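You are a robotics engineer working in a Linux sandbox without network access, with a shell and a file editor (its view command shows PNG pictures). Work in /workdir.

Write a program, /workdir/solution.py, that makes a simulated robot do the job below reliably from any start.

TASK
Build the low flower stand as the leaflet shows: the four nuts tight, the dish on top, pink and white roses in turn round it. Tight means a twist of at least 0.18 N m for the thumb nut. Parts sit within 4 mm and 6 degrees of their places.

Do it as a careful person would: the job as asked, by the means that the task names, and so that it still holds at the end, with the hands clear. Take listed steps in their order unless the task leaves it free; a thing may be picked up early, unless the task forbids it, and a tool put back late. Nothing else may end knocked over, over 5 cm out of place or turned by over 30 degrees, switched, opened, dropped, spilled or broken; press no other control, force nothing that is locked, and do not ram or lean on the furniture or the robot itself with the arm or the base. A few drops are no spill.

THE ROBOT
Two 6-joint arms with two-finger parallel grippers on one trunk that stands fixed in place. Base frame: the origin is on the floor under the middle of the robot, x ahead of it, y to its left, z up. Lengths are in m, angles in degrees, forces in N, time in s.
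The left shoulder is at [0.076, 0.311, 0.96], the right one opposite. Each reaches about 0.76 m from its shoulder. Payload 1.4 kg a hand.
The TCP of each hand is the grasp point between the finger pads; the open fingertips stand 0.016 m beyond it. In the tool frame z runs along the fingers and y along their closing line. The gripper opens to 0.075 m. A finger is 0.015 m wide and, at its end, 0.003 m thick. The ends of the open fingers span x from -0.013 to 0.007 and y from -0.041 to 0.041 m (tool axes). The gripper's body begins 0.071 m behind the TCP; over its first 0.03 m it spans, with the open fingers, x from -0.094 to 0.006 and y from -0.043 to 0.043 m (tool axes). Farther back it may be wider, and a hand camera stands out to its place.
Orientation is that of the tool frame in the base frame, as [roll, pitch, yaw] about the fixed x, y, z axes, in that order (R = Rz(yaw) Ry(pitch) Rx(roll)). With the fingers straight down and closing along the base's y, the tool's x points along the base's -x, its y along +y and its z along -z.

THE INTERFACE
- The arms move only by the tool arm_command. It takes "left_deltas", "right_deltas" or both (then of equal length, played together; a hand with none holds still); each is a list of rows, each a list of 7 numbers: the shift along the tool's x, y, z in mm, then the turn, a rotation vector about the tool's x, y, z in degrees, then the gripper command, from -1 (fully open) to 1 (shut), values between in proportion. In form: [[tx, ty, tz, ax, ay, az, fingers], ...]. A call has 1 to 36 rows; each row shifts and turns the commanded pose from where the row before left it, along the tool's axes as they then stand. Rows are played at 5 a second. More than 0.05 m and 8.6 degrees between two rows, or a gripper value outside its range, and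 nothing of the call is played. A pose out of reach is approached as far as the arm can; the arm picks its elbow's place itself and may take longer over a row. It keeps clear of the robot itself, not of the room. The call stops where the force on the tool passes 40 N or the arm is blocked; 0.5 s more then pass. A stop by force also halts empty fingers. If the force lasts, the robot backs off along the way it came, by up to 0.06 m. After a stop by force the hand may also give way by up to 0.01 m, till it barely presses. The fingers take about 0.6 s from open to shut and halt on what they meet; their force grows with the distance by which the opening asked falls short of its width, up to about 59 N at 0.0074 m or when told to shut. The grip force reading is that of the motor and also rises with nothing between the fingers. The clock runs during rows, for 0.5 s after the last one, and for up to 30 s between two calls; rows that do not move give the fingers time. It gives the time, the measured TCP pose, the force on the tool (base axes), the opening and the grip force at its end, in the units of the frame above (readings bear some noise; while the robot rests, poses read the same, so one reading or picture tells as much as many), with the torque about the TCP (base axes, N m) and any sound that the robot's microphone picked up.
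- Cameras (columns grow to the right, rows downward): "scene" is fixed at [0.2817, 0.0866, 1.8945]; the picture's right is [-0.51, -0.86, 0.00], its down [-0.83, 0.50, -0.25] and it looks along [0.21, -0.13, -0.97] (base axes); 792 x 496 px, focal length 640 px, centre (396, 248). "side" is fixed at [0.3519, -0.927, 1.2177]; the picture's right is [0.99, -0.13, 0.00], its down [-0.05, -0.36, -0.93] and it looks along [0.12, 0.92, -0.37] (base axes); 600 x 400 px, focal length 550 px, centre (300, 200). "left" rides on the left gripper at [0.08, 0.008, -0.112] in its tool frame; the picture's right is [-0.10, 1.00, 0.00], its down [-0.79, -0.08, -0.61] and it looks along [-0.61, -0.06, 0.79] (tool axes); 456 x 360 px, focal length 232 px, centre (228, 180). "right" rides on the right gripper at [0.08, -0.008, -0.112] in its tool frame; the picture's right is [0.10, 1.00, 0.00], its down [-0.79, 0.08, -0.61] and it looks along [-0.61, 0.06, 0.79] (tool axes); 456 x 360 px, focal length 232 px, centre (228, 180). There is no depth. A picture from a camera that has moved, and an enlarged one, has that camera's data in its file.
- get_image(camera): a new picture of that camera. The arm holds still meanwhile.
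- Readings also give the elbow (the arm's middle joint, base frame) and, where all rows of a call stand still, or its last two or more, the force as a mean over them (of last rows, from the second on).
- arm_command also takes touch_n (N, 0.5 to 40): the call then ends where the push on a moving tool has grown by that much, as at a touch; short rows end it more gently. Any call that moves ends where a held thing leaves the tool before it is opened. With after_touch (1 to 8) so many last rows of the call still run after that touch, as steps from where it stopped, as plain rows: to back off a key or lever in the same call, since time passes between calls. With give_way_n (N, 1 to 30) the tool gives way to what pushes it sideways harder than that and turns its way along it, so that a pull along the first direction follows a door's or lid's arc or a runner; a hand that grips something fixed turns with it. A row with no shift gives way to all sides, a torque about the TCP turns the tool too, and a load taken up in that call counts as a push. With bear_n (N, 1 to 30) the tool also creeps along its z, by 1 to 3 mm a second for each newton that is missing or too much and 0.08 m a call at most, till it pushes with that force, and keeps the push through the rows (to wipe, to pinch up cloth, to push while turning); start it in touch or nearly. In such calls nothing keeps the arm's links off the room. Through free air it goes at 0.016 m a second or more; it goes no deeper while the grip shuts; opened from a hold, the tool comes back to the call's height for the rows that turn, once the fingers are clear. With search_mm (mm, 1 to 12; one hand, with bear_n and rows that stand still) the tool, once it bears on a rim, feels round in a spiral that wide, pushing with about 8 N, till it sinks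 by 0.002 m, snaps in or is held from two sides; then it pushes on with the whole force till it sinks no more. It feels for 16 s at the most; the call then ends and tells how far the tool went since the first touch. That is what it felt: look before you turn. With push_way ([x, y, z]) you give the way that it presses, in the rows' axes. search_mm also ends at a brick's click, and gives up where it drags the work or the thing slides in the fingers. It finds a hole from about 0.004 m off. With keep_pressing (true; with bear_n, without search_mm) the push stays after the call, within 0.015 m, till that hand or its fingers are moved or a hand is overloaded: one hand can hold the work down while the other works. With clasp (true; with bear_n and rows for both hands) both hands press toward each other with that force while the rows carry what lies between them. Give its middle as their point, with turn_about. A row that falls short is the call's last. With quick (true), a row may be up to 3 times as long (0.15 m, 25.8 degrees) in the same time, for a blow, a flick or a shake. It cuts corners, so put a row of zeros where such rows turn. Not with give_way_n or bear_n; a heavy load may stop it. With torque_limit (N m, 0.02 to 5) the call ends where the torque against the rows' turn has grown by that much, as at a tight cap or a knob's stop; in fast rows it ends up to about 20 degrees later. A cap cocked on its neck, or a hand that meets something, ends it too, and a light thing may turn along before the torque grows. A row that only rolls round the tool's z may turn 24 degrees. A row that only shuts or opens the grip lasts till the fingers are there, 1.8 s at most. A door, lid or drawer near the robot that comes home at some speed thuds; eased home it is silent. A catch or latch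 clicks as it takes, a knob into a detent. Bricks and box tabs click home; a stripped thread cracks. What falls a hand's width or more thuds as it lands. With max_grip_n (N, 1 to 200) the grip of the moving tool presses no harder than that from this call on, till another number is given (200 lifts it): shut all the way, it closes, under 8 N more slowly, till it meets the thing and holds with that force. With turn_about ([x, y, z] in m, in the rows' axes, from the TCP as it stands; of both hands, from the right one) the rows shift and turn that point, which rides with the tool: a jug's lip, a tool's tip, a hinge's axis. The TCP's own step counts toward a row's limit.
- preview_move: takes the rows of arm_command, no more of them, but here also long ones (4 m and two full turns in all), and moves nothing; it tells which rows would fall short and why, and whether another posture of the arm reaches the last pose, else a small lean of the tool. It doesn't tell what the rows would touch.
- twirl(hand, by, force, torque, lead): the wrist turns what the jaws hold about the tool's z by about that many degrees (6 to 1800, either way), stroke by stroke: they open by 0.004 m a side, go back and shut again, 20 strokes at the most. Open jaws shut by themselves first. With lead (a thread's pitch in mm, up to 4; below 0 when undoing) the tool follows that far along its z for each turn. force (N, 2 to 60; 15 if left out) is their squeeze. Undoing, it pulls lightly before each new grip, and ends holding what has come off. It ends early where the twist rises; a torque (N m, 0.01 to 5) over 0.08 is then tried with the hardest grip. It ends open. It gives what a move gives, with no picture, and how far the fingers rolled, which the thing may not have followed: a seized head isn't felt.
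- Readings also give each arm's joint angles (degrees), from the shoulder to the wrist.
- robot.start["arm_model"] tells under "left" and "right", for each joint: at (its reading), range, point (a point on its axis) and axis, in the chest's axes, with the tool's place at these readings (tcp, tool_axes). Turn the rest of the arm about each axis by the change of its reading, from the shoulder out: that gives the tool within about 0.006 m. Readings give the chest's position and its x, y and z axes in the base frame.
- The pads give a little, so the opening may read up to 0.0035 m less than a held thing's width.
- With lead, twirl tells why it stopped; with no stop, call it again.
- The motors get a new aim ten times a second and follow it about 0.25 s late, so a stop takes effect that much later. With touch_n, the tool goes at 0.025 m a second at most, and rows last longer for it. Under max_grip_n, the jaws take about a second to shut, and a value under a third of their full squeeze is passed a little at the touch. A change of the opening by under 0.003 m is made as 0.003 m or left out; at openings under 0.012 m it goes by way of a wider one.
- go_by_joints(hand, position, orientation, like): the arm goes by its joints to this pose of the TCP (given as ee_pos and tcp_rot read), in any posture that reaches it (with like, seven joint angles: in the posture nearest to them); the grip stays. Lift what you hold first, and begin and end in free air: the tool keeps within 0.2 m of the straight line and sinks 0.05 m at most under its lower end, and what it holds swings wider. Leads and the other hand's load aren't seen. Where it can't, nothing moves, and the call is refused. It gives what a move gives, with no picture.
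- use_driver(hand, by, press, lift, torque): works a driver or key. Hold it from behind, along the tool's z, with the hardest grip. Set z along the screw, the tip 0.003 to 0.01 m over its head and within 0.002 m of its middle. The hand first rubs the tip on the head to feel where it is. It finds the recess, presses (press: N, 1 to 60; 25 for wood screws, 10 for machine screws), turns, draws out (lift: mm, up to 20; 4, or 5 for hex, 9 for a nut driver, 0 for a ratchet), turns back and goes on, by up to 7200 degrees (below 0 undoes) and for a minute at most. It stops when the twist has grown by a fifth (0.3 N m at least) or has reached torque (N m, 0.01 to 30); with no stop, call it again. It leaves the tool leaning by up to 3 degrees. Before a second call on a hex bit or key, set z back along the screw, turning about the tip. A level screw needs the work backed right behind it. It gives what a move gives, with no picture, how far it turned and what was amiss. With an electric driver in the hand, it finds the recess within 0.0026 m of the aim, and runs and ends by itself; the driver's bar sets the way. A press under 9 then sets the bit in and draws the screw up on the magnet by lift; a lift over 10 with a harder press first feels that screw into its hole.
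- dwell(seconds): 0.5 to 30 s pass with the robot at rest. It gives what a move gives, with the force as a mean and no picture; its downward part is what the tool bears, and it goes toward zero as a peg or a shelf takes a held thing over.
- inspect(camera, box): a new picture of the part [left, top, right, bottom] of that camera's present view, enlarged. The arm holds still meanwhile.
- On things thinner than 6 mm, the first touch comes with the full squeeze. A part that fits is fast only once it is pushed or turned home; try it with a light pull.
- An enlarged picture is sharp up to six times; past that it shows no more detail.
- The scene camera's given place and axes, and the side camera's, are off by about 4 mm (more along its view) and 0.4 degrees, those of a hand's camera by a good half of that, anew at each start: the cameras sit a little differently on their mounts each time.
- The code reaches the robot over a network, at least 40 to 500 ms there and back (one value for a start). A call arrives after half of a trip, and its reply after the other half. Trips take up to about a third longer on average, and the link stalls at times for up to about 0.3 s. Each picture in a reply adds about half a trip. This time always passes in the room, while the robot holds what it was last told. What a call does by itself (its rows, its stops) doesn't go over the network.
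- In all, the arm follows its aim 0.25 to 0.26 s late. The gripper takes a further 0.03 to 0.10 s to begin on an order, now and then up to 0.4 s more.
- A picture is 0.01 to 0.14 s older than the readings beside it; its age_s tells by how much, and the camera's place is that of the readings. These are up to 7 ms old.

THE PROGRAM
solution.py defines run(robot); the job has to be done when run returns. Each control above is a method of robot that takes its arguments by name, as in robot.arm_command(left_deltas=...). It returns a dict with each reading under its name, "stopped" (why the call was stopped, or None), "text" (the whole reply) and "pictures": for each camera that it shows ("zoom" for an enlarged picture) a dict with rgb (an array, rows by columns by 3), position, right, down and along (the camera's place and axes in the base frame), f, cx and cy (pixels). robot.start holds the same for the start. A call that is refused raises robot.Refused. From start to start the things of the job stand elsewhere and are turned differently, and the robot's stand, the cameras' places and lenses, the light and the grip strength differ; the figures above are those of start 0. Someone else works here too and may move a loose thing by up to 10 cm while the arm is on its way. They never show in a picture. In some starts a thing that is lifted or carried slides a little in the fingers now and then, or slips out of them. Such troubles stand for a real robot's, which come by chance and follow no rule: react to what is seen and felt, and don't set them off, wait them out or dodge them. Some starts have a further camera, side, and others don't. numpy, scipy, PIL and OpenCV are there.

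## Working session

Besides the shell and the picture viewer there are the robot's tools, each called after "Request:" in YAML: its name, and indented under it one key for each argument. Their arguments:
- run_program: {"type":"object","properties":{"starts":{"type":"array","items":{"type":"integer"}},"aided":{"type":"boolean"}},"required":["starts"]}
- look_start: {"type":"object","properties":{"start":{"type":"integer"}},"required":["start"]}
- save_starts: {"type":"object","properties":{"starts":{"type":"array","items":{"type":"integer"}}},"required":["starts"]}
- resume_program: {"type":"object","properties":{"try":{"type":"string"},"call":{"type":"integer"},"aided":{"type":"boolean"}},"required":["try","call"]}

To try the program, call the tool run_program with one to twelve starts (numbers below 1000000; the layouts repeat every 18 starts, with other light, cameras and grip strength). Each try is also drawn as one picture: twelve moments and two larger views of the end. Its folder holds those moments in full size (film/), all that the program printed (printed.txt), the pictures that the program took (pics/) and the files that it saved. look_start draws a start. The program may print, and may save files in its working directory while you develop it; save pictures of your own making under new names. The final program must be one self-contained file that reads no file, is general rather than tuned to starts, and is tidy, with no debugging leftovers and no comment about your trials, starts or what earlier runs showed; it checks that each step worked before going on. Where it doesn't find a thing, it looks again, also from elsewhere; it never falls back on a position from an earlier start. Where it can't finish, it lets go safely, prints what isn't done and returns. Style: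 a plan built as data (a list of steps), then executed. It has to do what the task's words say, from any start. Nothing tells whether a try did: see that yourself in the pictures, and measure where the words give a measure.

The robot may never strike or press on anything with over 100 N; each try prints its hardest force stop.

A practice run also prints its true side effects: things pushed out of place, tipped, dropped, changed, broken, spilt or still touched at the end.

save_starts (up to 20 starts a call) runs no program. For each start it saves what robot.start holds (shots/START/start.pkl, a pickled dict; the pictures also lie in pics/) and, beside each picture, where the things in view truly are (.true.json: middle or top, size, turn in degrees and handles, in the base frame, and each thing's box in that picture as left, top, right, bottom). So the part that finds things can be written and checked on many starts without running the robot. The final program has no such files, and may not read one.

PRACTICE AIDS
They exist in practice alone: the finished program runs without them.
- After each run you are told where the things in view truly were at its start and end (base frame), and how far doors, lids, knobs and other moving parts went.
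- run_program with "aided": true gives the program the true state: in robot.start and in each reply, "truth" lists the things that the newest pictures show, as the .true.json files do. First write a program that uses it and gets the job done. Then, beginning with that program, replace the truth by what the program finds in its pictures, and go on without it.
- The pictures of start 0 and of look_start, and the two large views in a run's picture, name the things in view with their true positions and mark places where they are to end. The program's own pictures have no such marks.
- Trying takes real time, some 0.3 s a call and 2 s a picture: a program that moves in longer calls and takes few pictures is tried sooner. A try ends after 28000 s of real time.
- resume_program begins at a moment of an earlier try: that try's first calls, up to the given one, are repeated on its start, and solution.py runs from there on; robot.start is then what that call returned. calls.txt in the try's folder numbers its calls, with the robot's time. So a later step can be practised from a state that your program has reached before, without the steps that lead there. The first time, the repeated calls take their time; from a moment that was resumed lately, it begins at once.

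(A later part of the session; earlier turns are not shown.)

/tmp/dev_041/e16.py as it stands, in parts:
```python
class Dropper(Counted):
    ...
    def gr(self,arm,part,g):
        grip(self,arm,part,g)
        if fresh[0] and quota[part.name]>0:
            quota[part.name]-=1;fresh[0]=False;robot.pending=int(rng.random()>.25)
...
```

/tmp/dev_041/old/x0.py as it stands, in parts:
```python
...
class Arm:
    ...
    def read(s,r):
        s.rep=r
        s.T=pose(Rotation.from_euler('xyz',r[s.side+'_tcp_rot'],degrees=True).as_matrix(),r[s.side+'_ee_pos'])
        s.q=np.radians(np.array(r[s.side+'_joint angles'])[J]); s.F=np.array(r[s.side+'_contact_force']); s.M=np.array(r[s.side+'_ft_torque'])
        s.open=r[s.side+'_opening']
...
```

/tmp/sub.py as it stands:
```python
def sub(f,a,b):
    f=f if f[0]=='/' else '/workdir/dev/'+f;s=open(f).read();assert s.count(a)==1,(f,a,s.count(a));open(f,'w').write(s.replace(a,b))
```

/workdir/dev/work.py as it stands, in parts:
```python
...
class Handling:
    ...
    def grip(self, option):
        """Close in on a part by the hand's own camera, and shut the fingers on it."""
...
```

```bash
cd /workdir; sed -n 290,545p dev/room.py
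```

```text
        best = (share() + 0.12, seat)
        shares = [best[0] - 0.12]
        for view in views if best[0] < 0.8 else ():
            part.seat = seat
            seek(view, part, unsure, [part], self.things, view.pixels(14 * MM, part.p), guesses, 4)
            shares.append(share())
            best = max(best, (shares[-1], part.seat), key=lambda match: match[0])
        part.seat = best[1]
        LOG('SWUNG' if part.seat is not seat else '  hold', part.name, np.round(shares, 2), twist_to(grasp @ seat, part.T) / U)
        return part.seat is not seat

    def lock(self, arm, view):
        """Move the hand till the things lie on their edges in its camera's picture. Returns whether the picture is of use."""
        targets = [thing for thing in self.marks() if not any(a.hand in thing.lineage() for a in self.arms)]
        first, best = arm.hand.T, (0, -10)
        for covariance in (arm.hand_doubt(), 2 * arm.hand_doubt() + doubt(6, 1.2)):
            arm.hand.T, unsure = first, math.sqrt(np.trace(covariance[3:, 3:]))
            guesses = [first] + [nudged(first, twist) for twist in
                                 DICE.multivariate_normal(np.zeros(6), covariance, 80 if unsure > 1.2 * DEG else 0)]
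            seen, found = seek(view, arm.hand, covariance, targets, self.things, view.f * (0.02 + 2 * unsure), guesses, 5)
            LOG('lock', arm.side, seen, found, twist_to(first, arm.hand.T) / U)
            if found > 1.2 * best[1] + 10:
                best = (seen, found, arm.hand.T, covariance)
            if found > 0.65 * seen:
                break
        seen, found, arm.hand.T, covariance = best
        if found < max(25, 0.45 * seen):
            arm.hand.T = first
            return seen < 50
        arm.doubt[12:, 12:] += covariance - arm.hand_doubt()
        # The other things are known less well than the stand, so it has the last word where it shows.
        base, overall = self.named("base")[0], arm.hand.T
        seen, found = seek(view, arm.hand, covariance, self.outlined(base), self.things, view.pixels(5 * MM, base.p))
        LOG('  stand', seen, found, twist_to(overall, arm.hand.T) / U)
        if found < max(60, 0.6 * seen):
            arm.hand.T = overall
        return True

    def look(self, arms, points=None, free=None):
        """Fit the hands and the free things to pictures of these points. Returns the edge counts."""
        views, free = {arm: self.view(arm.camera, points) for arm in arms}, free or {}
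        first = {**{arm.hand: arm.hand.seat for arm in arms}, **{thing: thing.seat for thing in free}}
        views = {arm: view for arm, view in views.items() if self.lock(arm, view)}
        if not views:
            return {}
        for thing, covariance in free.items():
            for view in views.values():
                reach = view.pixels(2 * MM + 2 * math.sqrt(covariance[0, 0]), thing.p)
                seek(view, thing, covariance, self.family(thing), self.things, reach)
            if any(thing is arm.held for arm in arms) and self.find_swung(views.values(), thing, covariance):
                first[thing] = thing.seat
        others = {thing: thing.seat for thing in self.marks() if not thing.holder and thing.name != "base" and thing not in free}
        unsure = {**{arm.hand: arm.hand_doubt() for arm in views}, **dict.fromkeys(others, doubt(1.5, 0.4, 0.01, 0.01)), **free}
        counts = fit(views.values(), self.marks(), self.things, unsure, (4, 3, 2, 1.5, 1.2, 1), {**first, **others})
        LOG('look', [(t.name, [tally(counts, v, t) for v in views.values()], twist_to(t.T @ inv(t.seat) @ first[t], t.T) / U) for t in free])
        SHOW('look', views.values(), self.marks(), self.things)
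        for thing, seat in others.items():
            thing.seat = seat
        for arm in views:
            arm.learn()
        return counts

    def viewpoints(self, arm, middle, rises, distances):
        """Hand poses within reach from which the arm's camera shows that point beside the fingers."""
        for bearing, rise, far, turn in itertools.product(range(-180, 180, 15), rises, distances, (0, -25, 25)):
            T = hand((bearing + turn) * DEG, (70 - rise) * DEG, np.zeros(3))
            eye = middle + far * (math.sin(rise * DEG) * UP - math.cos(rise * DEG) * heading(bearing * DEG))
            T = shifted(T, eye - (T @ arm.camera.seat)[:3, 3])
            if arm.chain.leeway(arm.chain.angles(T)) > 8 * DEG:
                yield T

    def share_in_sight(self, arm, T, points):
        """The share of these points that the arm's camera would show with its hand at T."""
        view, other = copy.copy(self.lenses[arm.camera]), self.other(arm)
        view.camera, view.screens = Body("", None, T @ arm.camera.seat), [other.hand, other.links, Body("", arm.hand.shape, T)]
        return view.shows(points + 0.015 * unit(view.camera.p - points), self.things, 25).mean()

    def go_to_first(self, arm, poses, gap=0.045):
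        """Take the hand to the first of these poses that is free and has a clear way."""
        for T in poses:
            q = arm.solve(T)
            if self.clearance(arm, [q], arm.opening, beyond=gap + 0.005)[0] > gap and self.route(arm, q):
                self.travel(arm, T)
                return True
        return False

    def glance(self, arm, middle, rise, far):
        """Look with a hand at the things round that point, from so far off and up. Returns the edge counts."""
        points = np.array([apply(thing.T, thing.shape.bounds[0]) for thing in self.marks() if not thing.holder]
                          + [middle + 1.3 * socket + UP * SOCKET_TOP for socket in 2 * SOCKETS])
        poses = sorted(self.viewpoints(arm, middle, [rise], [far]),
                       key=lambda T: 0.3 * norm(arm.chain.angles(T)[4:]) - self.share_in_sight(arm, T, points))
        if self.go_to_first(arm, poses, min(0.03 + 2 * math.sqrt(np.trace(arm.hand_doubt()[:3, :3])), 0.06)):
            return tally(self.look([arm]))
        self.park(self.other(arm))
        return 0, 0

    def look_round(self, middle, stances):
        """Pictures of the things round that point from each hand, at each (rise, distance)."""
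        for (rise, far), arm in itertools.product(stances, self.arms):
            self.park(self.other(arm))
            if self.glance(arm, middle, rise, far)[1]:
                yield self.view(arm.camera)

    def calibrate(self, arm):
        """Learn where the hand truly is from looks at the base, till two of them have matched well."""
        good = 0
        for rise, far in ((55, 0.42), (38, 0.38), (50, 0.36), (30, 0.42), (62, 0.36), (42, 0.46)):
            seen, found = self.glance(arm, self.named("base")[0].p, rise, far)
            good += found > max(150, 0.62 * seen)
            if good == 2:
                return
        raise Trouble(f"the {arm.side} hand's camera does not find the things")

    def find_fingers(self, arm):
        """Find how the camera sits on the hand from the outline of the open fingers."""
        fingers = Body("fingers", arm.hand.shape, arm.hand.T)
        view = self.view(arm.camera, apply(arm.hand.T, [(0, y, z) for y in (-0.05, 0.05) for z in (-0.03, 0.02)]))
        view.screens, first = [], arm.camera.seat
        guesses = [arm.camera.T @ upright(UP * step * MM) for step in (0, -3, 3, -6, 6)]
        seen, found = seek(view, arm.camera, doubt(2.5, 0.15), [fingers], [], 0.06 * view.f, guesses, 3)
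        LOG('fingers', arm.side, seen, found, twist_to(first, arm.camera.seat) / U)
        SHOW('fingers', [view], [fingers], [])
        if found < 0.5 * seen:
            arm.camera.seat = first
        return found >= 0.5 * seen

    def clearance(self, arm, qs, opening, ignore=(), load=True, beyond=0.03, slack=False):
        """For each joint pose, how far the arm and its load keep from the table, the things and the other arm."""
        local = gripper_shape(round(opening / MM)).surface
        if load and arm.held:
            surface = arm.held.shape.surface
            local = np.vstack([local, apply(arm.held.seat, np.vstack([surface, surface[surface[:, 2] < arm.slide] - arm.slide * UP]))])
        balls = [[rows[3:] for rows in arm.balls(q)] for q in qs]
        points = np.vstack([np.vstack([apply(arm.pose_at(q), local), middles]) for q, (middles, _) in zip(qs, balls)])
        radii = np.tile(np.concatenate([np.zeros(len(local)), balls[0][1]]), len(qs))
        if slack:
            radii[np.tile(np.pad(local[:, 2] > -0.012, (0, len(balls[0][1]))), len(qs))] = -8 * MM
        gap = points[:, 2] - TABLE - radii
        other = self.other(arm)
        for body in self.things + other.bodies + [TRUNK]:
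            if body not in ignore and arm.hand not in body.lineage():
                middle, radius = body.shape.bounds
                near = np.flatnonzero(norm(points - apply(body.T, middle)) < radius + radii + beyond)
                if len(near):
                    found = body.shape.clearance(apply(inv(body.T), points[near]), radii[near] + beyond) - radii[near]
                    gap[near] = np.minimum(gap[near], found - (0.01 if body in other.bodies else 0))
        return np.minimum(gap.reshape(len(qs), -1).min(1), beyond)

    def route(self, arm, goal):
        """Joint poses from the present one to the goal that keep clear of everything, or None."""
        def leg(a, b):
            return list(np.linspace(a, b, int(np.abs(b - a).max() / (3.5 * DEG)) + 2))

        def clear_part(path):
            tips = np.array([arm.chain.tool(q)[:2, 3] for q in path])
            needed = np.min([gap - 3 * MM + 0.2 * norm(tips - tip) for gap, tip in ends], 0).clip(max=0.022)
            return path[:np.argmin(np.append(self.clearance(arm, path, arm.opening) >= needed, False))]

        def clear(path):
            return len(clear_part(path)) == len(path)

        def drawn(q, height, back):
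            T = arm.pose_at(q)
            step = UP * height - T[:3, 2] * back
            way = [arm.solve(shifted(T, s * step)) for s in np.linspace(0, 1, int(norm(step) / 0.02) + 2)]
            return clear_part([q] + list(itertools.takewhile(lambda step: arm.chain.leeway(step) > 3 * DEG, way[1:])))

        def shortened(path):
            for end in range(len(path) - 1, 3, -3):
                if clear(leg(path[0], path[end])):
                    return leg(path[0], path[end])[:-1] + shortened(path[end:])
            return path[:3] + shortened(path[3:]) if path[3:] else path

        def low_ways():
            """Ways on which a load stays near the table till it has to rise."""
            for share, rise, over in itertools.product((0.85, 0.7, 0.55, 0.4), (0.01, 0.04), (0.01, 0.04)):
                T, up = arm.pose_at(arm.q + share * (goal - arm.q)), drawn(arm.q, rise, 0)
                shaft = [arm.solve(shifted(T, UP * (z - T[2, 3]))) for z in np.linspace(low + rise, high + over, 10)]
                if min(arm.chain.leeway(q) for q in shaft) > 3 * DEG:
                    yield up + leg(up[-1], shaft[0]) + shaft + leg(shaft[-1], goal)

        ends = [(self.clearance(arm, [q], arm.opening)[0], arm.chain.tool(q)[:2, 3]) for q in (arm.q, goal)]
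        if ends[1][0] < 0:
            return None
        low, high, trees = min(arm.hand.p[2], arm.pose_at(goal)[2, 3]), arm.pose_at(goal)[2, 3], ([], [])
        for path in filter(clear, low_ways()) if arm.held and high > low + 0.1 else ():
            LOG('route low', arm.side, np.array([arm.chain.tool(q)[:3, 3] for q in path[::len(path) // 6]]).round(2).tolist())
            return path
        for rise, back in itertools.product((0, 0.04, 0.08, 0.12, 0.17, 0.23, 0.3), (0, 0.04)):
            for tree, q in zip(trees, (arm.q, goal)):
                tree.append(drawn(q, max(low + rise - arm.pose_at(q)[2, 3], 0.02 * (rise > 0)), back))
            up, down = trees[0][-1], trees[1][-1]
            if clear(leg(up[-1], down[-1])):
                LOG('route', arm.side, rise, back, np.array([e[0] for e in ends]) / MM)
                return up + leg(up[-1], down[-1]) + down[::-1]
        for attempt in range(600):
            aim = arm.q + DICE.random() * (goal - arm.q) + DICE.normal([0, -0.25, 0, 0, 0, 0], [0.3, 0.4, 0.4, 0.4, 0.3, 0.2])
            if arm.chain.leeway(aim) > 4 * DEG:
                for tree in trees[::(-1) ** attempt]:
                    branch = min(tree, key=lambda branch: norm((branch[-1] - aim) * [3, 3, 2, 1, 1, 0.5]))
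                    tree.append(branch + clear_part(leg(branch[-1], aim)))
                    aim = tree[-1][-1]
                if np.allclose(trees[0][-1][-1], trees[1][-1][-1]):
                    LOG('route by search', arm.side, attempt)
                    return shortened(trees[0][-1] + trees[1][-1][::-1])
        return None

    def travel(self, arm, T):
        """Take the hand to T by a clear way, for which the other arm makes room if need be."""
        if arm.chain.leeway(arm.solve(T)) < 0:
            raise Trouble(f"the {arm.side} arm does not reach there")
        other = self.other(arm)
        for _ in range(4):
            arm.get_in_step(anyway=True)
            path = self.route(arm, arm.solve(T))
            if path is None and not other.held and not self.parked(other):
                self.park(other)
            elif path is None:
                break
            elif not arm.follow(path) and norm(arm.hand.p - T[:3, 3]) < 0.02:
                return
        raise Trouble(f"the {arm.side} arm finds no clear way")

    def parked(self, arm):
        return norm(twist_to(arm.hand.T, arm.rest)) < 0.1

    def park(self, arm):
        """Take an empty hand out of the way and out of the scene camera's view of the table."""
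        if not (arm.held or self.parked(arm)):
            self.travel(arm, arm.rest)

    def park_both(self):
        for arm in self.arms:
            self.park(arm)

    def watch(self, arm, points):
        """Set the other arm where its camera shows the points from across the line of the arm's own."""
        helper, middle = self.other(arm), np.mean(points, axis=0)
        own = unit(middle - arm.camera.p)
        points = np.vstack([points, arm.held.p + np.outer(np.linspace(-0.01, 0.04 if arm.held.name == "post" else 0.005, 12), UP)])

        def merit(T):
            sight = middle - apply(T, helper.camera.seat[:3, 3])
            return 2 * self.share_in_sight(helper, T, points) + 1 - abs(own @ unit(sight)) - 1.2 * norm(sight)

        now = merit(helper.hand.T) if self.clearance(helper, [helper.q], helper.opening)[0] > 0.02 else -9
        options = sorted(((merit(T), T) for T in self.viewpoints(helper, middle, (12, 22, 32), (0.24, 0.32, 0.42))),
                         key=lambda option: -option[0])
        LOG('watch', round(now, 2), round(options[0][0], 2))
        self.go_to_first(helper, [T for value, T in options if value > now + 0.2])
```

```bash
cd /workdir; cat dev/find.py dev/parts.py dev/dbg.py dev/off.py dev/e16.py dev/e10.py; cat /tmp/t3.py /tmp/w1.py /tmp/t16.py
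```

```text
# ---------------------------------------------------------------- spotting things by their colours

GRID = np.stack(np.meshgrid(np.arange(0.05, 1.0, 0.003), np.arange(-0.75, 0.8, 0.003), indexing="ij"), -1)


def ramp(x, low, high):
    return np.clip((x - low) / (high - low), 0, 1)


def tints(rgb):
    """How much each place of a view from above looks like each tint."""
    r, g, b = np.moveaxis(rgb, -1, 0)
    bright = np.maximum((r + g + b) / 3, 1)
    ground = cv2.morphologyEx(cv2.GaussianBlur(bright, (0, 0), 2), cv2.MORPH_OPEN, np.ones((61, 61)))
    light, warm = ramp(bright / ground, 1.3, 1.7), ramp((r - b) / bright, 0.16, 0.34)
    dark = (1 - light) * (1 - warm)
    return {"dark": dark * ramp(ground, 170, 140), "any": 1 - dark, "gold": 0.4 * (1 - dark) + 0.6 * warm,
            "pale": light * (1 - ramp((r - b) / bright, 0.18, 0.3)), "green": ramp((2 * g - r - b) / bright, 0.35, 0.55),
            "bright": ramp(bright / np.percentile(bright, 25), 1.3, 1.7)}


def dyed(name, rgb):
    """How much these colours look like a rose's stem or, for the other parts, like anything but grey."""
    r, g, b = np.moveaxis(rgb, -1, 0) / (rgb.mean(-1) + 10)
    return ramp(g - np.maximum(r, b), 0.08, 0.22) if name == "rose" else ramp(np.ptp([r, g, b], axis=0), 0.3, 0.6)


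def oblong(half_x, half_y, n):
    """Points round an oblong, n a side."""
    s = np.linspace(-1, 1, n, endpoint=False)
    one = np.ones(n)
    return np.vstack([np.column_stack(side) for side in ((s, one), (one, -s), (-s, -one), (-one, s))]) * [half_x, half_y]


def circle(radius, n):
    return np.array([radius * heading(2 * math.pi * k / n)[:2] for k in range(n)])


def patch(half_x, half_y, rim):
    inside = np.vstack([oblong(half_x - 7, half_y - 7, 7), oblong(0.6 * half_x, 0.3 * half_y, 2)])
    return inside, oblong(half_x + rim, half_y + rim, 6)


# name: tint, level (mm), angle after which it looks the same (degrees), points of that tint, points on the table
LOOKS = {
    "dish": ("green", 58, 0, np.vstack([circle(68, 16), circle(42, 8)]), circle(90, 20)),
    "plate": ("any", 3, 90, *patch(80, 80, 8)),
    "base": ("pale", 20, 90, np.vstack([oblong(74, 40, 3), oblong(40, 74, 3)]), oblong(92, 92, 6)),
    "rose rack": ("any", 24, 180, *patch(115, 52, 15)),
    "post rack": ("gold", 32, 180, *patch(112, 31, 12)),
    "leaflet": ("bright", 0, 360, np.array([(12, y) for y in range(-190, 191, 38)]),
                np.array([(-12, y) for y in range(-200, 201, 80)] + [(x, y) for x in range(10, 41, 6) for y in (-245, 245)])),
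    "nut": ("gold", 12, 0, np.vstack([circle(7, 8), circle(3, 4)]), circle(20, 12)),
}


def spot(view, name, known, where=True):
    """Scores and poses at which a thing may stand on the table, in what the known bodies leave in sight."""
    tint, level, period, inside, outside = LOOKS[name]
    points = np.dstack([GRID, np.full(GRID.shape[:2], TABLE + level * MM)])
    maps = tints(view.colours(view.project(points)))
    coarse = points[::2, ::2]
    seen = view.shows(coarse.reshape(-1, 3), known).reshape(coarse.shape[:2]).astype(np.uint8)
    seen = cv2.erode(cv2.resize(seen, GRID.shape[1::-1], interpolation=cv2.INTER_NEAREST), np.ones((3, 3))) > 0
    layers = [(np.pad(np.where(seen, maps[t], unseen), 90).astype(np.float32), offsets)
              for t, unseen, offsets in ((tint, 0.2, inside), ("dark", 0.7, outside))]
    yaws = np.arange(-period / 2, period / 2 + 0.1, 4) * DEG
    scores = np.full((len(yaws), *seen.shape), -1, np.float32)
    for score, yaw in zip(scores, yaws):
        for layer, offsets in layers:
            cells = np.round(offsets @ rot(UP * yaw)[:2, :2].T / 3).astype(int) + 90
            score += sum(layer[i:i + len(score), j:j + score.shape[1]] for i, j in cells) / len(cells)
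        score[:] = cv2.GaussianBlur(score, (0, 0), 1.0)
    best, found = np.where(where, scores.max(0), -1), []
    while len(found) < 4 and best.max() > max([0.45] + [score - 0.3 for score, _ in found]):
        i, j = np.unravel_index(np.argmax(best), best.shape)
        found.append((float(best[i, j]), upright((*GRID[i, j], TABLE), yaws[np.argmax(scores[:, i, j])])))
        best[norm(GRID - GRID[i, j]) < 0.8 * np.median(norm(outside)) * MM] = -1
    return found


# ---------------------------------------------------------------- the kit, in mm

def turned_part(profile, shape=None, outline=True):
    return (shape or Shape()).lathe(np.array(profile) * MM, outline=outline)


def block(half_x, half_y, height):
    return Shape().box(0, 0, half_x * MM, half_y * MM, 0, height * MM)


TABLE = 0.74
SOCKETS = [np.array([a * 66, b * 66, 0]) * MM for a, b in CORNERS]
HOLES = [58 * MM * heading((22.5 + 45 * k) * DEG) for k in range(8)]
POST_SLOTS = [np.array([x, 0, 8]) * MM for x in (-81, -27, 27, 81)]
ROSE_SLOTS = [np.array([x, y, 8]) * MM for x in (-90, -30, 30, 90) for y in (-30, 30)]
SOCKET_TOP, SOCKET_FLOOR, SHOULDER, STUD_TIP = 40 * MM, 4 * MM, 170 * MM, 184 * MM
PLATE_TOP, BOSS_TOP, FOAM, STEM_DEPTH = 3 * MM, 23 * MM, 58 * MM, 26 * MM
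THREAD, PITCH = 6 * MM, 1 * MM
# N m as the motors read it: the 0.18 that is asked for, and a margin for their friction that one reading or two need
TIGHT, FAIRLY_TIGHT = 0.33, 0.25


def base_shape():
    shape = block(82.5, 82.5, 20)
    for x, y, _ in SOCKETS:
        shape.box(x, y, 11 * MM, 11 * MM, 20 * MM, SOCKET_TOP).square(x, y, SOCKET_TOP, 6.15 * MM, 6.15 * MM)
    return shape


def plate_shape():
    shape = turned_part([(18, 3), (18, 18.5), (14.7, 23)], block(80, 80, 3))
    shape.ring(0, 0, PLATE_TOP, 18 * MM).ring(0, 0, BOSS_TOP, 14.7 * MM)
    for x, y, _ in SOCKETS:
        shape.ring(x, y, PLATE_TOP, 3.75 * MM)
    return shape


def dish_shape():
    shape = Shape()
    for profile in ([(33.8, 0), (33.8, 21)], [(33.8, 21), (66, 26), (70.5, 33), (79.1, 58)], [(12, 58), (12, 80.7)],
                    [(14.8, 80.7), (17.8, 88.5)]):
        turned_part(profile, shape)
    turned_part([(17.8, 88.5), (20, 95), (10, 104)], shape, outline=False)
    for radius, z in ((18.5, 0), (33.8, 0), (33.8, 21), (66, 26), (79.2, 58.7), (75.7, 58.7), (12, 58), (14.8, 80.7)):
        shape.ring(0, 0, z * MM, radius * MM)
    for x, y, _ in HOLES:
        shape.ring(x, y, FOAM, 4 * MM)
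    return shape


def rose_shape():
    shape = turned_part([(14.6, 36.6), (16.3, 43)], turned_part([(3.3, 0.5), (3.3, 36.6)]))
    turned_part([(16.3, 43), (19, 49), (10, 57)], shape, outline=False)
    return shape.ring(0, 0, 0, 2.7 * MM).ring(0, 0, 36.6 * MM, 14.6 * MM)


def nut_shape():
    shape = turned_part([(12.4, 0), (12.4, 13.3), (10.9, 16.8), (6.4, 20.6), (2, 22)])
    return shape.ring(0, 0, 0, 12.4 * MM).ring(0, 0, 13.3 * MM, 12.4 * MM)


def post_shape():
    shape = Shape().box(0, 0, 6 * MM, 6 * MM, 1 * MM, SHOULDER)
    shape.square(0, 0, 0, 5 * MM, 5 * MM)
    shape.lines += [(np.array([6 * a, 6 * b, 0]) * MM, np.array([6 * a, 6 * b, 18]) * MM) for a, b in CORNERS]
    return turned_part([(2.9, 170), (2.9, 180), (0.8, 184)], shape)


def leaflet_shape():
    shape = Shape()
    left, right = (np.array([(0, y, 0), (102, y, 280), (204, y, 0)]) * MM for y in (207, -207))
    shape.lines += [(left[0], right[0]), (left[0], left[1]), (right[0], right[1]), (left[1], right[1])]
    return shape.lump(np.vstack([left, right]))


SHAPES = {"base": base_shape(), "plate": plate_shape(), "dish": dish_shape(), "rose": rose_shape(), "nut": nut_shape(),
          "post": post_shape(), "post rack": block(110, 30, 41), "rose rack": block(115.5, 52.7, 28),
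          "leaflet": leaflet_shape()}
# The leans (degrees) at which a loose part comes to rest, first the one at which it is set down; and leans against other things.
RESTS = {"post": (90, 0), "plate": (0,), "nut": (0, 90), "dish": (0, 18, 39, 147), "rose": (66, 0, 180)}
PROPPED = {"post": (80,), "plate": (10, 20, 32), "nut": (), "dish": (), "rose": (95, 120, 150)}

TRUNK = Body("trunk", Shape().box(0, 0, 0.176, 0.44, 0.5, 0.868).box(0.06, 0.305, 0.054, 0.054, 0.86, 1.02)
             .box(0.06, -0.305, 0.054, 0.054, 0.86, 1.02), np.eye(4))


@functools.lru_cache(maxsize=None)
def gripper_shape(opening):
    """The fingers, their carriers and the housing in the tool frame, at an opening in whole mm."""
    shape = Shape()
    for side in (1, -1):
        def corners(*rows):
            return [np.array([x, side * (opening / 2 + y), z]) * MM for x, y, z in rows]
        tip = corners((6.2, 0, 15), (-5.7, 0, 15), (6.2, 2.9, 15), (-5.7, 2.9, 15))
        knee = corners((-27.5, 0, -14), (5.9, 7.8, -11.4), (6, 0, -14), (-27.5, 5, -14))
        root = corners((5.8, 26, -54.5), (6, 0, -55), (-80, 0, -55), (-80, 22, -55))
        shape.lump(tip + knee).lump(knee + root)
        shape.lines += [(tip[0], tip[1]), (tip[1], knee[0]), (tip[2], knee[1]), (knee[1], root[0]), (tip[0], tip[2])]
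    for half, near, far in ((max(opening / 2 + 28, 45), -55, -71), (45, -71, -101)):
        shape.lump(np.array(list(itertools.product((-94, 7), (-half, half), (near, far)))) * MM)
    return shape
def overlay(view, targets, bodies, scale=1, flip=False):
    im = cv2.resize(view.rgb.astype(np.uint8), None, fx=scale, fy=scale, interpolation=cv2.INTER_CUBIC)[:, :, ::-1].copy()
    for b in targets:
        P, W = view.outline(b, bodies)
        if not len(P): continue
        px, n, _, _ = view.trace(b, P, W)
        off, sure = view.find_edges(px, n, 1.0)
        for u, o, s in zip(px, off, sure):
            c = (255, 0, 0) if abs(o) < 1 and s > .2 else (255, 0, 255)
            cv2.circle(im, tuple(int(v) for v in ((u + .5) * scale - .5) * 16), 16, c, -1, cv2.LINE_AA, 4)
    return im[::-1, ::-1] if flip else im
def montage(ims, cols, name):
    h = max(i.shape[0] for i in ims); w = max(i.shape[1] for i in ims)
    W = np.zeros((h * ((len(ims) + cols - 1) // cols), w * cols, 3), np.uint8)
    for k, i in enumerate(ims): W[h * (k // cols):h * (k // cols) + i.shape[0], w * (k % cols):w * (k % cols) + i.shape[1]] = i
    cv2.imwrite(name, W)
import pickle, time
np.set_printoptions(precision=2, suppress=True, linewidth=220)
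U = np.array([MM] * 3 + [DEG] * 3)
_log = []; _n = [0]; CALLS = [0]; CLOCK = [0]
def WALL(): LOG('wall', time.strftime('%H:%M:%S'), time.process_time())
def LOG(*a):
    if not _log: _log.append(open('log.txt', 'w'))
    print('[%d %.0f]' % (CALLS[0], CLOCK[0]), *a, file=_log[0], flush=True)
def SHOW(name, views, targets, bodies=None):
    _n[0] += 1
    if not SHOWING[0]: return
    ims = [overlay(v, targets, targets if bodies is None else bodies, 2 if v.size[0] < 500 else 1, v.size[0] < 500) for v in views]
    montage(ims, min(len(ims), 2 if len(ims) < 5 else 3), 'd%03d_%s.jpg' % (_n[0], name))
class Counted:
    def __init__(s, r): s._r = r; s.start = r.start; s.Refused = r.Refused
    def __getattr__(s, k):
        if k.startswith('_'): raise AttributeError(k)
        def f(**kw):
            CALLS[0] += 1
            r = getattr(s._r, k)(**kw)
            if k in ('inspect', 'get_image'): TAPE.append({n: dict(p, rgb=cv2.imencode('.png', np.asarray(p['rgb']))[1]) for n, p in r['pictures'].items()})
            CLOCK[0] = r.get('clock', CLOCK[0])
            extra = {a: b for a, b in r.items() if not a.startswith(('left_', 'right_', 'chest', 'clock', 'text', 'pictures', 'stopped', 'truth')) and 'allow a turn' not in a and 'times; it' not in a and a != 'taken' and a != 'stops so far'}
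            if r.get('stops so far', 0) != STOPS[0] and 'clock' in r: STOPS[0] = r.get('stops so far', 0); LOG('  text', k, r['text'][:300])
            if r.get('stopped') or extra: LOG('  !!', k, r.get('stopped'), extra)
            return r
        return f
KEEP = []; STOPS = [0]; SHOWING = [1]
def keep(name, view, room):
    KEEP.append(dict(name=name, rgb=view.rgb.astype(np.uint8), f=view.f, cx=view.centre[0] + .5, cy=view.centre[1] + .5, cam=view.camera.T, things=[(t.name, t.T) for t in room.things], hands=[(a.hand.T, a.opening) for a in room.arms]))
    pickle.dump(KEEP, open('keep.pkl', 'wb'))
    cv2.imwrite('k%03d_%s.png' % (len(KEEP), name), view.rgb.astype(np.uint8)[::-1, ::-1, ::-1] if view.size[0] < 500 else view.rgb.astype(np.uint8)[:, :, ::-1])
import io
OWN = ('Builder', 'Work', 'Room', 'Arm', 'Body', 'View', 'Chain', 'Shape', 'Counted')
class _P(pickle.Pickler):
    def persistent_id(s, o):
        if type(o).__name__ in ('Counted', 'Fake', 'Dropper'): return 'ROBOT'
        if type(o).__name__ == 'Shape':
            for n, sh in SHAPES.items():
                if sh is o: return 'shape:' + n
        return o.__name__ if isinstance(o, type) and o.__name__ in OWN else None
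    def reducer_override(s, o):
        if type(o).__name__ == 'Grip': return (eval, (repr(o),))
        if type(o).__name__ in OWN:
            d = {k: v for k, v in o.__dict__.items() if k not in ('views', 'reply', 'surface')}
            if d.get('earlier') is not None: d['earlier'] = d['earlier'].astype(np.uint8)
            if type(o).__name__ == 'View': d.update(rgb=None, smooth=None, maps=None)
            return (object.__new__, (type(o),), d)
        return NotImplemented
def dumps(o):
    f = io.BytesIO(); _P(f).dump(o); return f.getvalue()
def loads(b, robot):
    class Un(pickle.Unpickler):
        def persistent_load(s, n): return robot if n == 'ROBOT' else SHAPES[n[6:]] if n.startswith('shape:') else globals()[n]
    return Un(io.BytesIO(b)).load()
def checkpoint(w, note=''):
    open('ck%d.pkl' % CALLS[0], 'wb').write(dumps(w)); LOG('CHECKPOINT', note)
def restore(robot, run, call):
    import glob
    CALLS[0] = call
    return loads(open(glob.glob('/workdir/runs/%s*/ck%d.pkl' % (run, call))[0], 'rb').read(), robot)
TAPE = []
def taped(f):
    def g(*a, **k):
        e = a[0].earlier; a[0].earlier = None; state = dumps((a, k)); a[0].earlier = e; TAPE.clear()
        try: return f(*a, **k)
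        finally: pickle.dump((f.__name__, state, list(TAPE)), open('lk%d.pkl' % CALLS[0], 'wb'))
    return g
Room.look = taped(Room.look); Room.slide_of = taped(Room.slide_of)
class Stop(Exception): pass
def go(w,steps,finish=True):
    for name,*step in steps:
        checkpoint(w,name);t=CLOCK[0]
        if w.do(*step): LOG('DONE',name,round(CLOCK[0]-t))
        else:
            LOG('FAILED',name);print('FAILED',name);checkpoint(w,'failed');break
    for t in w.room.things: t.lost=False
    if finish: w.do(Builder.clear_away)
    checkpoint(w,'end');WALL()
"""offline helpers: exec(open('/workdir/dev/off.py').read())"""
import runpy,os,json,glob,sys
os.chdir('/tmp')
exec(compile(open('/workdir/solution.py').read(),'/workdir/solution.py','exec'))
def start(s): return pickle.load(open('/workdir/shots/%d/start.pkl'%s,'rb'))
class Fake:
    class Refused(Exception): pass
    def __init__(s,st):
        s.start=st;s.t=0;s.op={a:.075 for a in('left','right')};s.width=0;s.rows=0
        s.T={a:pose(Rotation.from_euler('xyz',st[a+'_tcp_rot'],degrees=True).as_matrix(),st[a+'_ee_pos']) for a in('left','right')}
    def reply(s):
        r=dict(clock=s.t,stopped=None,text='',pictures={})
        for a,T in s.T.items(): r.update({a+'_ee_pos':T[:3,3].copy(),a+'_tcp_rot':Rotation.from_matrix(T[:3,:3]).as_euler('xyz',degrees=True),a+'_opening':s.op[a],a+'_contact_force':[0,0,0],a+'_ft_torque':[0,0,0],a+'_gripper_force':0})
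        return r
    def arm_command(s,**k):
        for a in s.T:
            for r in k.get(a+'_deltas',[]):
                r=np.array(r);m=3 if k.get("quick") else 1;assert norm(r[:3])<=50*m and norm(r[3:6])<=8.6*m and abs(r[6])<=1
                s.T[a]=s.T[a]@pose(rot(r[3:6]*DEG),r[:3]*MM);s.t+=.2;s.op[a]=max((1-r[6])/2*.075,s.width)
        s.t+=.8;return s.reply()
    def go_by_joints(s,hand,position,orientation):
        s.T[hand]=pose(Rotation.from_euler('xyz',orientation,degrees=True).as_matrix(),position);s.t+=1;return s.reply()
    def dwell(s,seconds): s.t+=seconds;return s.reply()
    def get_image(s,camera): return dict(pictures=s.start['pictures'])
class Tape:
    def __init__(s,t): s.t=list(t)
    def inspect(s,**k): return dict(pictures={n:dict(p,rgb=cv2.imdecode(p['rgb'],1)) for n,p in s.t.pop(0).items()})
    get_image=inspect
def untape(run,call):
    name,state,tape=pickle.load(open(glob.glob('/workdir/runs/%s*/lk%d.pkl'%(run,call))[0],'rb'))
    a,k=loads(state,Tape(tape));return name,a,k
def layout(s):
    """a Work on a perfect, blind robot, with the things of saved start s"""
    fake=Fake(start(s));w=Builder(Room(fake));room=w.room;f='/tmp/lay%d.pkl'%s
    if not os.path.exists(f):
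        v=room.view(room.scene);tr=json.load(open(glob.glob('/workdir/shots/%d/pics/*scene.true.json'%s)[0]))
        tr=tr if isinstance(tr,list) else next(x for x in tr.values() if isinstance(x,list))
        get=lambda n:np.array([t['centre'] for t in tr if n in t['name']]);turn=lambda n:next(t['yaw'] for t in tr if n in t['name'])*DEG
        def put(n,p,yaw): t=room.add(n);t.T=upright((p[0],p[1],TABLE),yaw);return t
        put('dish',get('dish')[0],turn('dish')+math.pi/2);put('plate',get('plate')[0],turn('plate'));put('post rack',get('post').mean(0),turn('post')+math.pi/2);put('rose rack',get('rose').mean(0),turn('rose'))
        for p in get('nut'): put('nut',p,0)
        b=room.add('base')
        if not room.find(b,v,norm(GRID-[.55,.02])<.07): b.T=upright((.54,0,TABLE));print('base guessed',s)
        while len(room.named('nut'))<4:
            n=room.add('nut')
            if not room.find(n,v): n.T=upright((.3+.06*(len(room.named('nut'))-3),.42,TABLE));print('nut guessed',s)
        if not room.find(room.add('leaflet'),v,(norm(GRID)>norm(b.p[:2]))&(norm(GRID-b.p[:2])<.45)): room.things.pop();print('no leaflet',s)
        pickle.dump([(t.name,t.T) for t in room.things if not t.holder],open(f,'wb'));room.things=[]
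    for n,T in pickle.load(open(f,'rb')): room.add(n).T=T
    for i,r in enumerate(room.named('rose')): r.tint='pink' if sum(o.p[0]<r.p[0] for o in room.named('rose') if norm(o.p-r.p)<.065 and abs((inv(r.T)@o.T)[1,3])>.04) else 'white'
    room.map_table(room.view(room.scene))
    w.sockets=sorted(SOCKETS,key=lambda k:-norm(apply(w.base.T,k)[:2]))
    return w,fake
def blind():
    def look(self,arms,points=None,free=None):
        r=getattr(self.robot,"_r",self.robot);r.t+=.7*len(arms);return {(None,t):(200,200) for t in self.things}
    Room.look=look;Room.find_fingers=lambda s,a:True;Room.slide_of=lambda s,a:0
    Handling.sits=lambda s,p,g,l=1:True
    Arm.bear=lambda s,steps,point,dither=1,**k:s.play([s.solve(shifted(T,UP*f[2]*.0005))+s.offset(s.q) for T,f in steps],**k)
    grip=Handling.grip;R=lambda s:getattr(s.room.robot,"_r",s.room.robot)
    def gr(self,o): R(self).width=(o.grip.width-.5)*MM;grip(self,o)
    Handling.grip=gr
    tg=Builder.tighten
    Builder.tighten=lambda s,a,p:tg(s,a,p[:4]) or True
    Builder.nut_height=lambda s,a,n,p:n.p[2]-p[2,3]
    def review(s):
        s.park_both()
        for t in s.things:
            if t.lost:
                t.lost=False;l=min(RESTS[t.name] if t.name!='rose' else (66,180),key=lambda l:abs(l-lean_of(t.T)/DEG));b=math.atan2(t.T[1,2],t.T[0,2]) if l else yaw_of(t.T)
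                t.T=t.shape.rested(rot(UP*b)@rot((0,l*DEG,0)),np.append(apply(t.T,t.shape.bounds[0])[:2],TABLE))
    Room.review=review
    Arm.offset=lambda s,q,force=0:s.trim
class Dropper(Counted):
    """practice only: lets a carried part fall at a random row, to try the recovery"""
    w=None;plan={};pending=None
    def arm_command(s,**k):
        f=Counted.__getattr__(s,'arm_command');arm=s.w and s.w.holding()
        key=arm and arm.side+'_deltas'
        if arm and key in k and s.pending is not None and len(k[key])>=6:
            if s.pending>0: s.pending-=1;return f(**k)
            s.pending=None;rows=[list(r) for r in k[key]];r=int(s.rng.integers(2,len(rows)-1));rows=rows[:r+3]
            for row in rows[r:]: row[6]=float(np.clip(1-2*(arm.opening+9*MM)/WIDE,-1,1))
            rows+=[[0,0,0,0,0,0,rows[-1][6]],[0,0,0,0,0,0,arm.fingers],[0,0,0,0,0,0,arm.fingers]]
            k[key]=rows[:36];reply=dict(f(**k));reply['stopped']='the held thing left the tool'
            LOG('DROP',arm.held.name,r,len(rows),reply[arm.side+'_ee_pos']);s.truth(arm.held.name)
            return reply
        return f(**k)
    def truth(s,name):
        s.dwell(seconds=1.5);r=s.get_image(camera='scene')
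        LOG('TRUTH',[np.round(x['centre'],3).tolist() for x in r.get('truth',[]) if name in x['name']])
def run(robot):
    seed=int(abs(robot.start['left_ee_pos'][0])*1e5+abs(robot.start['right_ee_pos'][1])*1e6)
    robot=Dropper(robot);robot.rng=rng=np.random.default_rng(seed);WALL()
    w=robot.w=Builder(Room(robot));posts=rng.random()<.3
    quota={'post':4 if posts else 0,'plate':1,'nut':2,'dish':1,'rose':6};LOG('QUOTA',quota);fresh=[True]
    grip=Handling.grip
    def gr(self,arm,part,g):
        grip(self,arm,part,g)
        if fresh[0] and quota[part.name]>0:
            quota[part.name]-=1;fresh[0]=False;robot.pending=int(rng.random()>.25)
    Handling.grip=gr
    def nut(self,number):
        place=self.on_base(self.sockets[number]+UP*(SOCKET_FLOOR+SHOULDER+PLATE_TOP))
        if not self.fitted('nut',place):
            arm=self.start_nut(place);arm.open_to(46*MM);arm.glide(backed(arm.hand.T,.05))
    steps=PLAN[:5] if posts else PLAN[:6]+[('nut a',nut,0),('nut b',nut,3)]+PLAN[10:17]
    for name,*step in steps:
        checkpoint(w,name);t=CLOCK[0];fresh[0]=True
        if w.do(*step): LOG('DONE',name,round(CLOCK[0]-t));continue
        LOG('FAILED',name);print('FAILED',name);checkpoint(w,'failed');robot.truth(name.split()[0] if name[0]!='t' else 'rose' if 'rose' in name else name.split()[1])
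        if name in('the plate','the dish') or w.holding(): break
        for p in [p for p in w.room.things if p.name in('post','nut','rose') and (p.lost or astray(p))]: w.room.things.remove(p)
    for t in w.room.things: t.lost=False
    robot.pending=None;w.do(Builder.clear_away);WALL()
def run(robot):
    robot=Counted(robot);WALL()
    go(Builder(Room(robot)),PLAN)
exec(open('/workdir/dev/off.py').read())
blind();checkpoint=lambda *a:0
os.makedirs('/tmp/o%s'%sys.argv[1],exist_ok=True);os.chdir('/tmp/o%s'%sys.argv[1])
for s in map(int,sys.argv[1:]):
    w,f=layout(s);LOG('START',s);t0=time.time()
    w.room.park_both();go(w,PLAN[1:]);print(s,round(f.t),round(time.time()-t0),flush=True)
print(''.join(l for l in open('log.txt') if 'FAIL' in l or 'TROU' in l or 'RELAY' in l or 'START' in l or 'Error' in l))
exec(open('/workdir/dev/off.py').read())
os.makedirs('/tmp/o3',exist_ok=True);os.chdir('/tmp/o3')
def load(run,call):
    w=restore(Fake(start(0)),run,call);return w
def why(w,part,grip,azs=AZIMUTHS):
    room=w.room
    for arm in room.arms:
        rows=[]
        for tilt in grip.tilts:
            for az in azs:
                H=part.T@hold(grip,az,tilt)
                lee=min(arm.chain.leeway(arm.solve(X)) for X in (H,backed(H,.05),shifted(H,UP*.03)))
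                if lee<0: continue
                qs=[arm.solve(X) for X in (H,backed(H,.02),backed(H,.05))]
                gaps={t.name:room.clearance(arm,qs,grip.opening*MM,[x for x in room.things if x is not t]+room.other(arm).bodies,False,slack=True).min() for t in room.things if t is not part and norm(t.p-part.p)<.3}
                tab=room.clearance(arm,qs,grip.opening*MM,room.things+room.other(arm).bodies,False,slack=True).min()
                k=min(gaps,key=gaps.get)
                rows.append((round(gaps[k]/MM,1),'table' if tab<=gaps[k]+1e-9 else k,tilt,az,round(lee/DEG),round(math.acos(-H[2,2])/DEG),round(w.ease(arm,part,H,grip.opening),2)))
        print(arm.side,len(rows),sorted(rows,reverse=True)[:6])
exec(open('/workdir/dev/off.py').read())
blind();os.makedirs('/tmp/o16',exist_ok=True);os.chdir('/tmp/o16')
w0,fake=layout(5)
def ts(self):
    self.room.things=w0.room.things;self.room.tabletop=w0.room.tabletop;self.sockets=w0.sockets;self.room.park_both()
PLAN[0]=(PLAN[0][0],ts)
del PLAN[3:]
run(fake)
print(open('log.txt').read()[-3000:])
```

```bash
cd /workdir; export OMP_NUM_THREADS=1; python - <<'E'
exec(open('/tmp/sub.py').read())
sub('/workdir/dev/e16.py',"""    def gr(self,arm,part,g):
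        grip(self,arm,part,g)
""","""    def gr(self,o):
        grip(self,o);part=o.part
""")
E
cat dev/arm.py; ./mk.sh work.py e10.py; (time python /tmp/t3.py 5) 2>&1 | tail -20
```

```text
# ---------------------------------------------------------------- an arm

STIFFNESS = np.array([75.0, 75.0, 75.0, 10.0, 10.0, 10.0])
FRICTION = np.array([0.25, 0.8, 0.6, 0.65, 0.35, 0.45]) * DEG
SHIVER = FRICTION * [1, 1, -1, 1, -1, 1]
LINK_WEIGHTS = [14.0, 10.0, 4.5, 4.0, 6.0]
WIDE = 75 * MM
WANDER = doubt(1.0, 0.15)


class Trouble(Exception):
    """A step did not work."""


class Arm:
    """Moves one arm, and learns from pictures how far its hand lies from where the motors put it."""

    def __init__(self, robot, side):
        self.robot, self.side, self.sign = robot, side, 1 if side == "left" else -1
        self.chain = Chain(robot.start["arm_model"][side], np.array(robot.start["chest position"]))
        # joint offsets, sag of three joints for each N m, shift of the shoulder, wander of the hand
        self.errors = np.zeros(18)
        self.doubt = block_diag(np.diag(np.array([0.7, 1, 1, 2.5, 2, 2.5, 0.08, 0.15, 0.4]) * DEG) ** 2,
                                np.eye(3) * (7 * MM) ** 2, WANDER)
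        self.hand = Body(side + " hand", None, np.eye(4), margin=1 * MM)
        self.links = Body(side + " arm", None, np.eye(4), margin=8 * MM)
        self.bodies = [self.hand, self.links]
        self.held, self.grip, self.load, self.slide, self.empty = None, None, 0.0, 0.0, 0.0
        self.trim, self.q, self.fingers, self.reply = np.zeros(6), None, -1.0, None
        self.note(robot.start)
        mount = inv(self.reading) @ camera_pose(robot.start["pictures"][side])
        self.camera = Body(side, None, self.hand.T @ mount, self.hand)
        self.rest = hand(self.sign * 50 * DEG, 70 * DEG, (0.27, self.sign * 0.54, 1.1))
        self.aim, self.in_step, self.rows = self.q, False, []
        self.draw_links()

    def note(self, reply):
        """Take in the readings of a reply."""
        self.reading = pose(Rotation.from_euler("xyz", reply[self.side + "_tcp_rot"], degrees=True).as_matrix(),
                            reply[self.side + "_ee_pos"])
        q = self.chain.angles(self.reading)
        keep = np.ones(18)
        keep[12:] = 0.97 * math.exp(-norm(q - self.q) / 0.3) if self.q is not None else 0
        self.errors *= keep
        self.doubt *= np.outer(keep, keep)
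        self.doubt[12:, 12:] += (1 - keep[-1] ** 2) * WANDER
        self.q, self.opening = q, reply[self.side + "_opening"]
        self.wrench = np.concatenate([reply[self.side + "_contact_force"], reply[self.side + "_ft_torque"]])
        self.hand.shape, self.hand.T = gripper_shape(round(self.opening / MM)), self.pose_at(q)

    def balls(self, q):
        """Middles and radii of balls that cover the links and the camera, in the base frame."""
        (_, shoulder, elbow, pitch, wrist, _, tcp), axes, R = self.chain.frames(q + self.errors[:6])
        eye, strut = self.camera.seat[:3, 3] - 12 * MM * self.camera.seat[:3, 2], np.array([-0.02, 0, -0.121])
        rows = [(shoulder + s * (elbow - shoulder), 0.05) for s in (0.2, 0.4, 0.6, 0.8, 1)]
        rows += [(elbow + s * (pitch - elbow), 0.05) for s in (0.2, 0.4, 0.6, 0.8, 1)]
        rows += [(wrist, 0.04), (wrist + 0.06 * axes[4], 0.045), (wrist + 0.045 * R[:, 2], 0.04), (tcp + R @ eye, 0.016)]
        rows += [(tcp + R @ (strut + s * (eye - strut)), 0.008) for s in np.linspace(0, 0.85, 7)]
        return np.array([p for p, _ in rows]) + self.errors[9:12], np.array([r for _, r in rows])

    def draw_links(self):
        self.links.shape = Shape()
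        for middle, radius in zip(*self.balls(self.q)):
            self.links.shape.ball(middle, radius)

    def burden(self, q):
        """The torques that gravity puts on the shoulder, elbow and wrist."""
        points, axes, _ = self.chain.frames(q)
        middles = np.vstack([(points[1:4] + points[2:5]) / 2, points[4], (points[5] + points[6]) / 2, points[6]])
        weights = np.array(LINK_WEIGHTS + [self.load])
        return np.array([weights[j - 1:] @ (middles[j - 1:] - points[j]) @ np.cross(axes[j], UP) for j in (1, 2, 3)])

    def pose_at(self, q):
        """Where the hand truly is when the motors read q."""
        q = q + self.errors[:6] + np.pad(self.errors[6:9] * self.burden(q), (1, 2))
        return nudged(shifted(self.chain.tool(q), self.errors[9:12]), self.errors[12:])

    def solve(self, T):
        """The readings at which the hand truly is at T."""
        q = self.chain.angles(nudged(shifted(T, -self.errors[9:12]), -self.errors[12:])) - self.errors[:6]
        return q - np.pad(self.errors[6:9] * self.burden(q), (1, 2))

    def sway(self):
        """How the hand's pose changes with the errors."""
        J = self.chain.jacobian(self.q + self.errors[:6])
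        return np.hstack([J, J[:, 1:4] * self.burden(self.q), np.eye(6)[:, :3], np.eye(6)])

    def hand_doubt(self):
        return self.sway() @ self.doubt @ self.sway().T

    def learn(self):
        """Take over the pose and the doubt that a fit has given the hand."""
        before = self.hand_doubt()
        gain = self.doubt @ self.sway().T @ np.linalg.inv(before)
        self.errors += gain @ twist_to(self.pose_at(self.q), self.hand.T)
        self.doubt -= gain @ (before - self.hand.doubt) @ gain.T
        self.doubt[12:, 12:] += doubt(0.3, 0.06)
        self.hand.T = self.pose_at(self.q)
        self.draw_links()

    def offset(self, q, force=(0, 0, 0)):
        """How far past q the motors must aim to bear the load and to push with that force."""
        return self.trim + self.chain.jacobian(q)[:3].T @ (self.load * UP + force) / STIFFNESS

    def bear(self, steps, point, dither=1.0, **options):
        """Go through (hand pose, force) steps, pushing at a point of the tool frame and shivering against the friction."""
        aims = []
        for i, (T, force) in enumerate(steps):
            q = self.solve(T)
            J = self.chain.jacobian(q, apply(self.chain.tool(q), point))
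            aims.append(q + self.offset(q) + 1.1 * J[:3].T @ force / STIFFNESS + (-1) ** i * dither * SHIVER)
        return self.play(aims, **options)

    def play(self, aims, later=False, **options):
        """Send the motors through these aims, now or with the next ones. Returns why they were stopped, if they were."""
        here = self.chain.tool(self.aim)
        for aim in np.clip(aims, *(self.chain.limits + [1 * DEG, -1 * DEG]).T):
            steps = twist_to(here, self.chain.tool(aim))
            n = int(max(norm(steps[:3]) / 0.046, norm(steps[3:]) / (8.1 * DEG)) / (3 if options.get("quick") else 1)) + 1
            for k in range(1, n + 1):
                there = self.chain.tool(self.aim + (aim - self.aim) * k / n)
                step, here = inv(here) @ there, there
                self.rows.append([*(step[:3, 3] / MM).round(6).tolist(), *(rotvec(step[:3, :3]) / DEG).round(6).tolist(), self.fingers])
            self.aim = aim
        while self.rows and not later:
            rows, self.rows = self.rows[:36], self.rows[36:]
            self.reply = self.robot.arm_command(**{self.side + "_deltas": rows}, **options)
            self.note(self.reply)
            self.draw_links()
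            stop = self.reply["stopped"] or next((key for key in self.reply if "out of reach" in key), None)
            if stop:
                self.aim, self.in_step, self.rows = self.q, False, []
            if self.held and (self.opening < self.empty or "left the tool" in str(stop)):
                part, self.rows = self.held, []
                self.release(None)
                part.lost = True
                raise Trouble(f"the {part.name} has slipped out of the fingers")
            if stop:
                return stop
        return None

    def get_in_step(self, anyway=False):
        """Rows are relative, so the motors' aim is set anew to a known one after a stop, and now and then."""
        if anyway or not self.in_step:
            aim = self.q + self.offset(self.q)
            T = self.chain.tool(aim)
            with contextlib.suppress(self.robot.Refused):
                self.note(self.robot.go_by_joints(hand=self.side, position=T[:3, 3].tolist(), orientation=Rotation.from_matrix(
                    T[:3, :3]).as_euler("xyz", degrees=True).tolist()))
                self.aim, self.in_step = aim, True

    def follow(self, path, pace=0.03, force=(0, 0, 0), **options):
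        """Go along joint poses, easing in and out, at up to pace m a row and ahead of the friction."""
        path = np.array(path)
        tools = [self.chain.tool(q) for q in path]
        steps = np.array([twist_to(a, b) for a, b in zip(tools, tools[1:])])
        lengths = np.cumsum(np.concatenate([[0], np.hypot(norm(steps[:, :3]), 0.25 * norm(steps[:, 3:])) + 1e-9]))
        n = int(1.25 * lengths[-1] / pace) + 2
        s = np.linspace(0, 1, n + 1)
        s = (s - 0.09 * np.sin(2 * math.pi * s)) * lengths[-1]
        qs = np.column_stack([np.interp(s, lengths, path[:, j]) for j in range(6)])
        ahead = FRICTION * np.tanh(np.diff(qs, axis=0) * min(n, 6) / (0.25 * DEG))
        return self.play([q + self.offset(q, force) + lead for q, lead in zip(qs[1:], ahead)], **options)

    def line(self, start, end):
        steps = twist_to(start, end)
        n = int(norm(steps[:3]) / 0.01 + norm(steps[3:]) / 0.05) + 2
        return [self.solve(nudged(start, s * steps)) for s in np.linspace(0, 1, n)]

    def glide(self, T, pace=0.008, **options):
        return self.follow(self.line(self.hand.T, T), pace, **options)

    def shiver(self, q, force=(0, 0, 0), size=1.6, rows=10):
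        """Come to rest at q by a dying shiver, which leaves no joint stuck far from its aim."""
        aim = q + self.offset(q, force)
        return self.play([aim + (-1) ** i * a * SHIVER for i, a in enumerate(np.linspace(size, 0.3, rows))] + [aim])

    def settle(self, T, within=1.0 * MM, tries=4, centre=np.eye(4)):
        """Bring the hand to T in free air."""
        q = self.solve(T)
        for attempt in range(tries):
            miss = twist_to(self.hand.T @ centre, T @ centre)
            LOG('   settle', miss / U)
            if math.hypot(norm(miss[:2]), 0.3 * miss[2]) < within and norm(miss[3:]) < 0.7 * DEG:
                break
            if attempt and norm(miss[:3]) > 5 * MM:
                self.trim = np.zeros(6)
                self.get_in_step(anyway=True)
            self.shiver(q)
            self.learn_trim(q)

    def learn_trim(self, q):
        self.trim = np.clip(self.trim + 0.5 * (q - self.q), -2 * FRICTION, 2 * FRICTION)

    def open_to(self, opening, later=False):
        self.get_in_step()
        self.fingers = float(np.clip(1 - 2 * opening / WIDE, -1, 1))
        self.play([self.aim], later)

    def shut(self, force):
        self.fingers = 1.0
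        self.play([self.q + self.offset(self.q)] * 3, max_grip_n=force)

    def carry(self, part, grip):
        """Take on a gripped part. The fingers are asked to close no farther than its squeeze needs."""
        part.ride(self.hand)
        asked = self.opening - max(3.5, grip.squeeze / 8) * MM if self.opening > 20 * MM else 0
        self.fingers, self.empty = 1 - 2 * asked / WIDE, max(self.opening - 4 * MM, asked + 0.7 * MM)
        self.held, self.grip, self.load, self.slide = part, grip, grip.weight, grip.slide * MM

    def release(self, holder):
        self.held.ride(holder)
        self.held, self.load = None, 0.0
5 2187 101
[0 0] START 5
[0 0] RELAY nut [ 0.41 -0.03  0.74] 0


real	1m42.460s
user	1m39.362s
sys	0m0.290s
```

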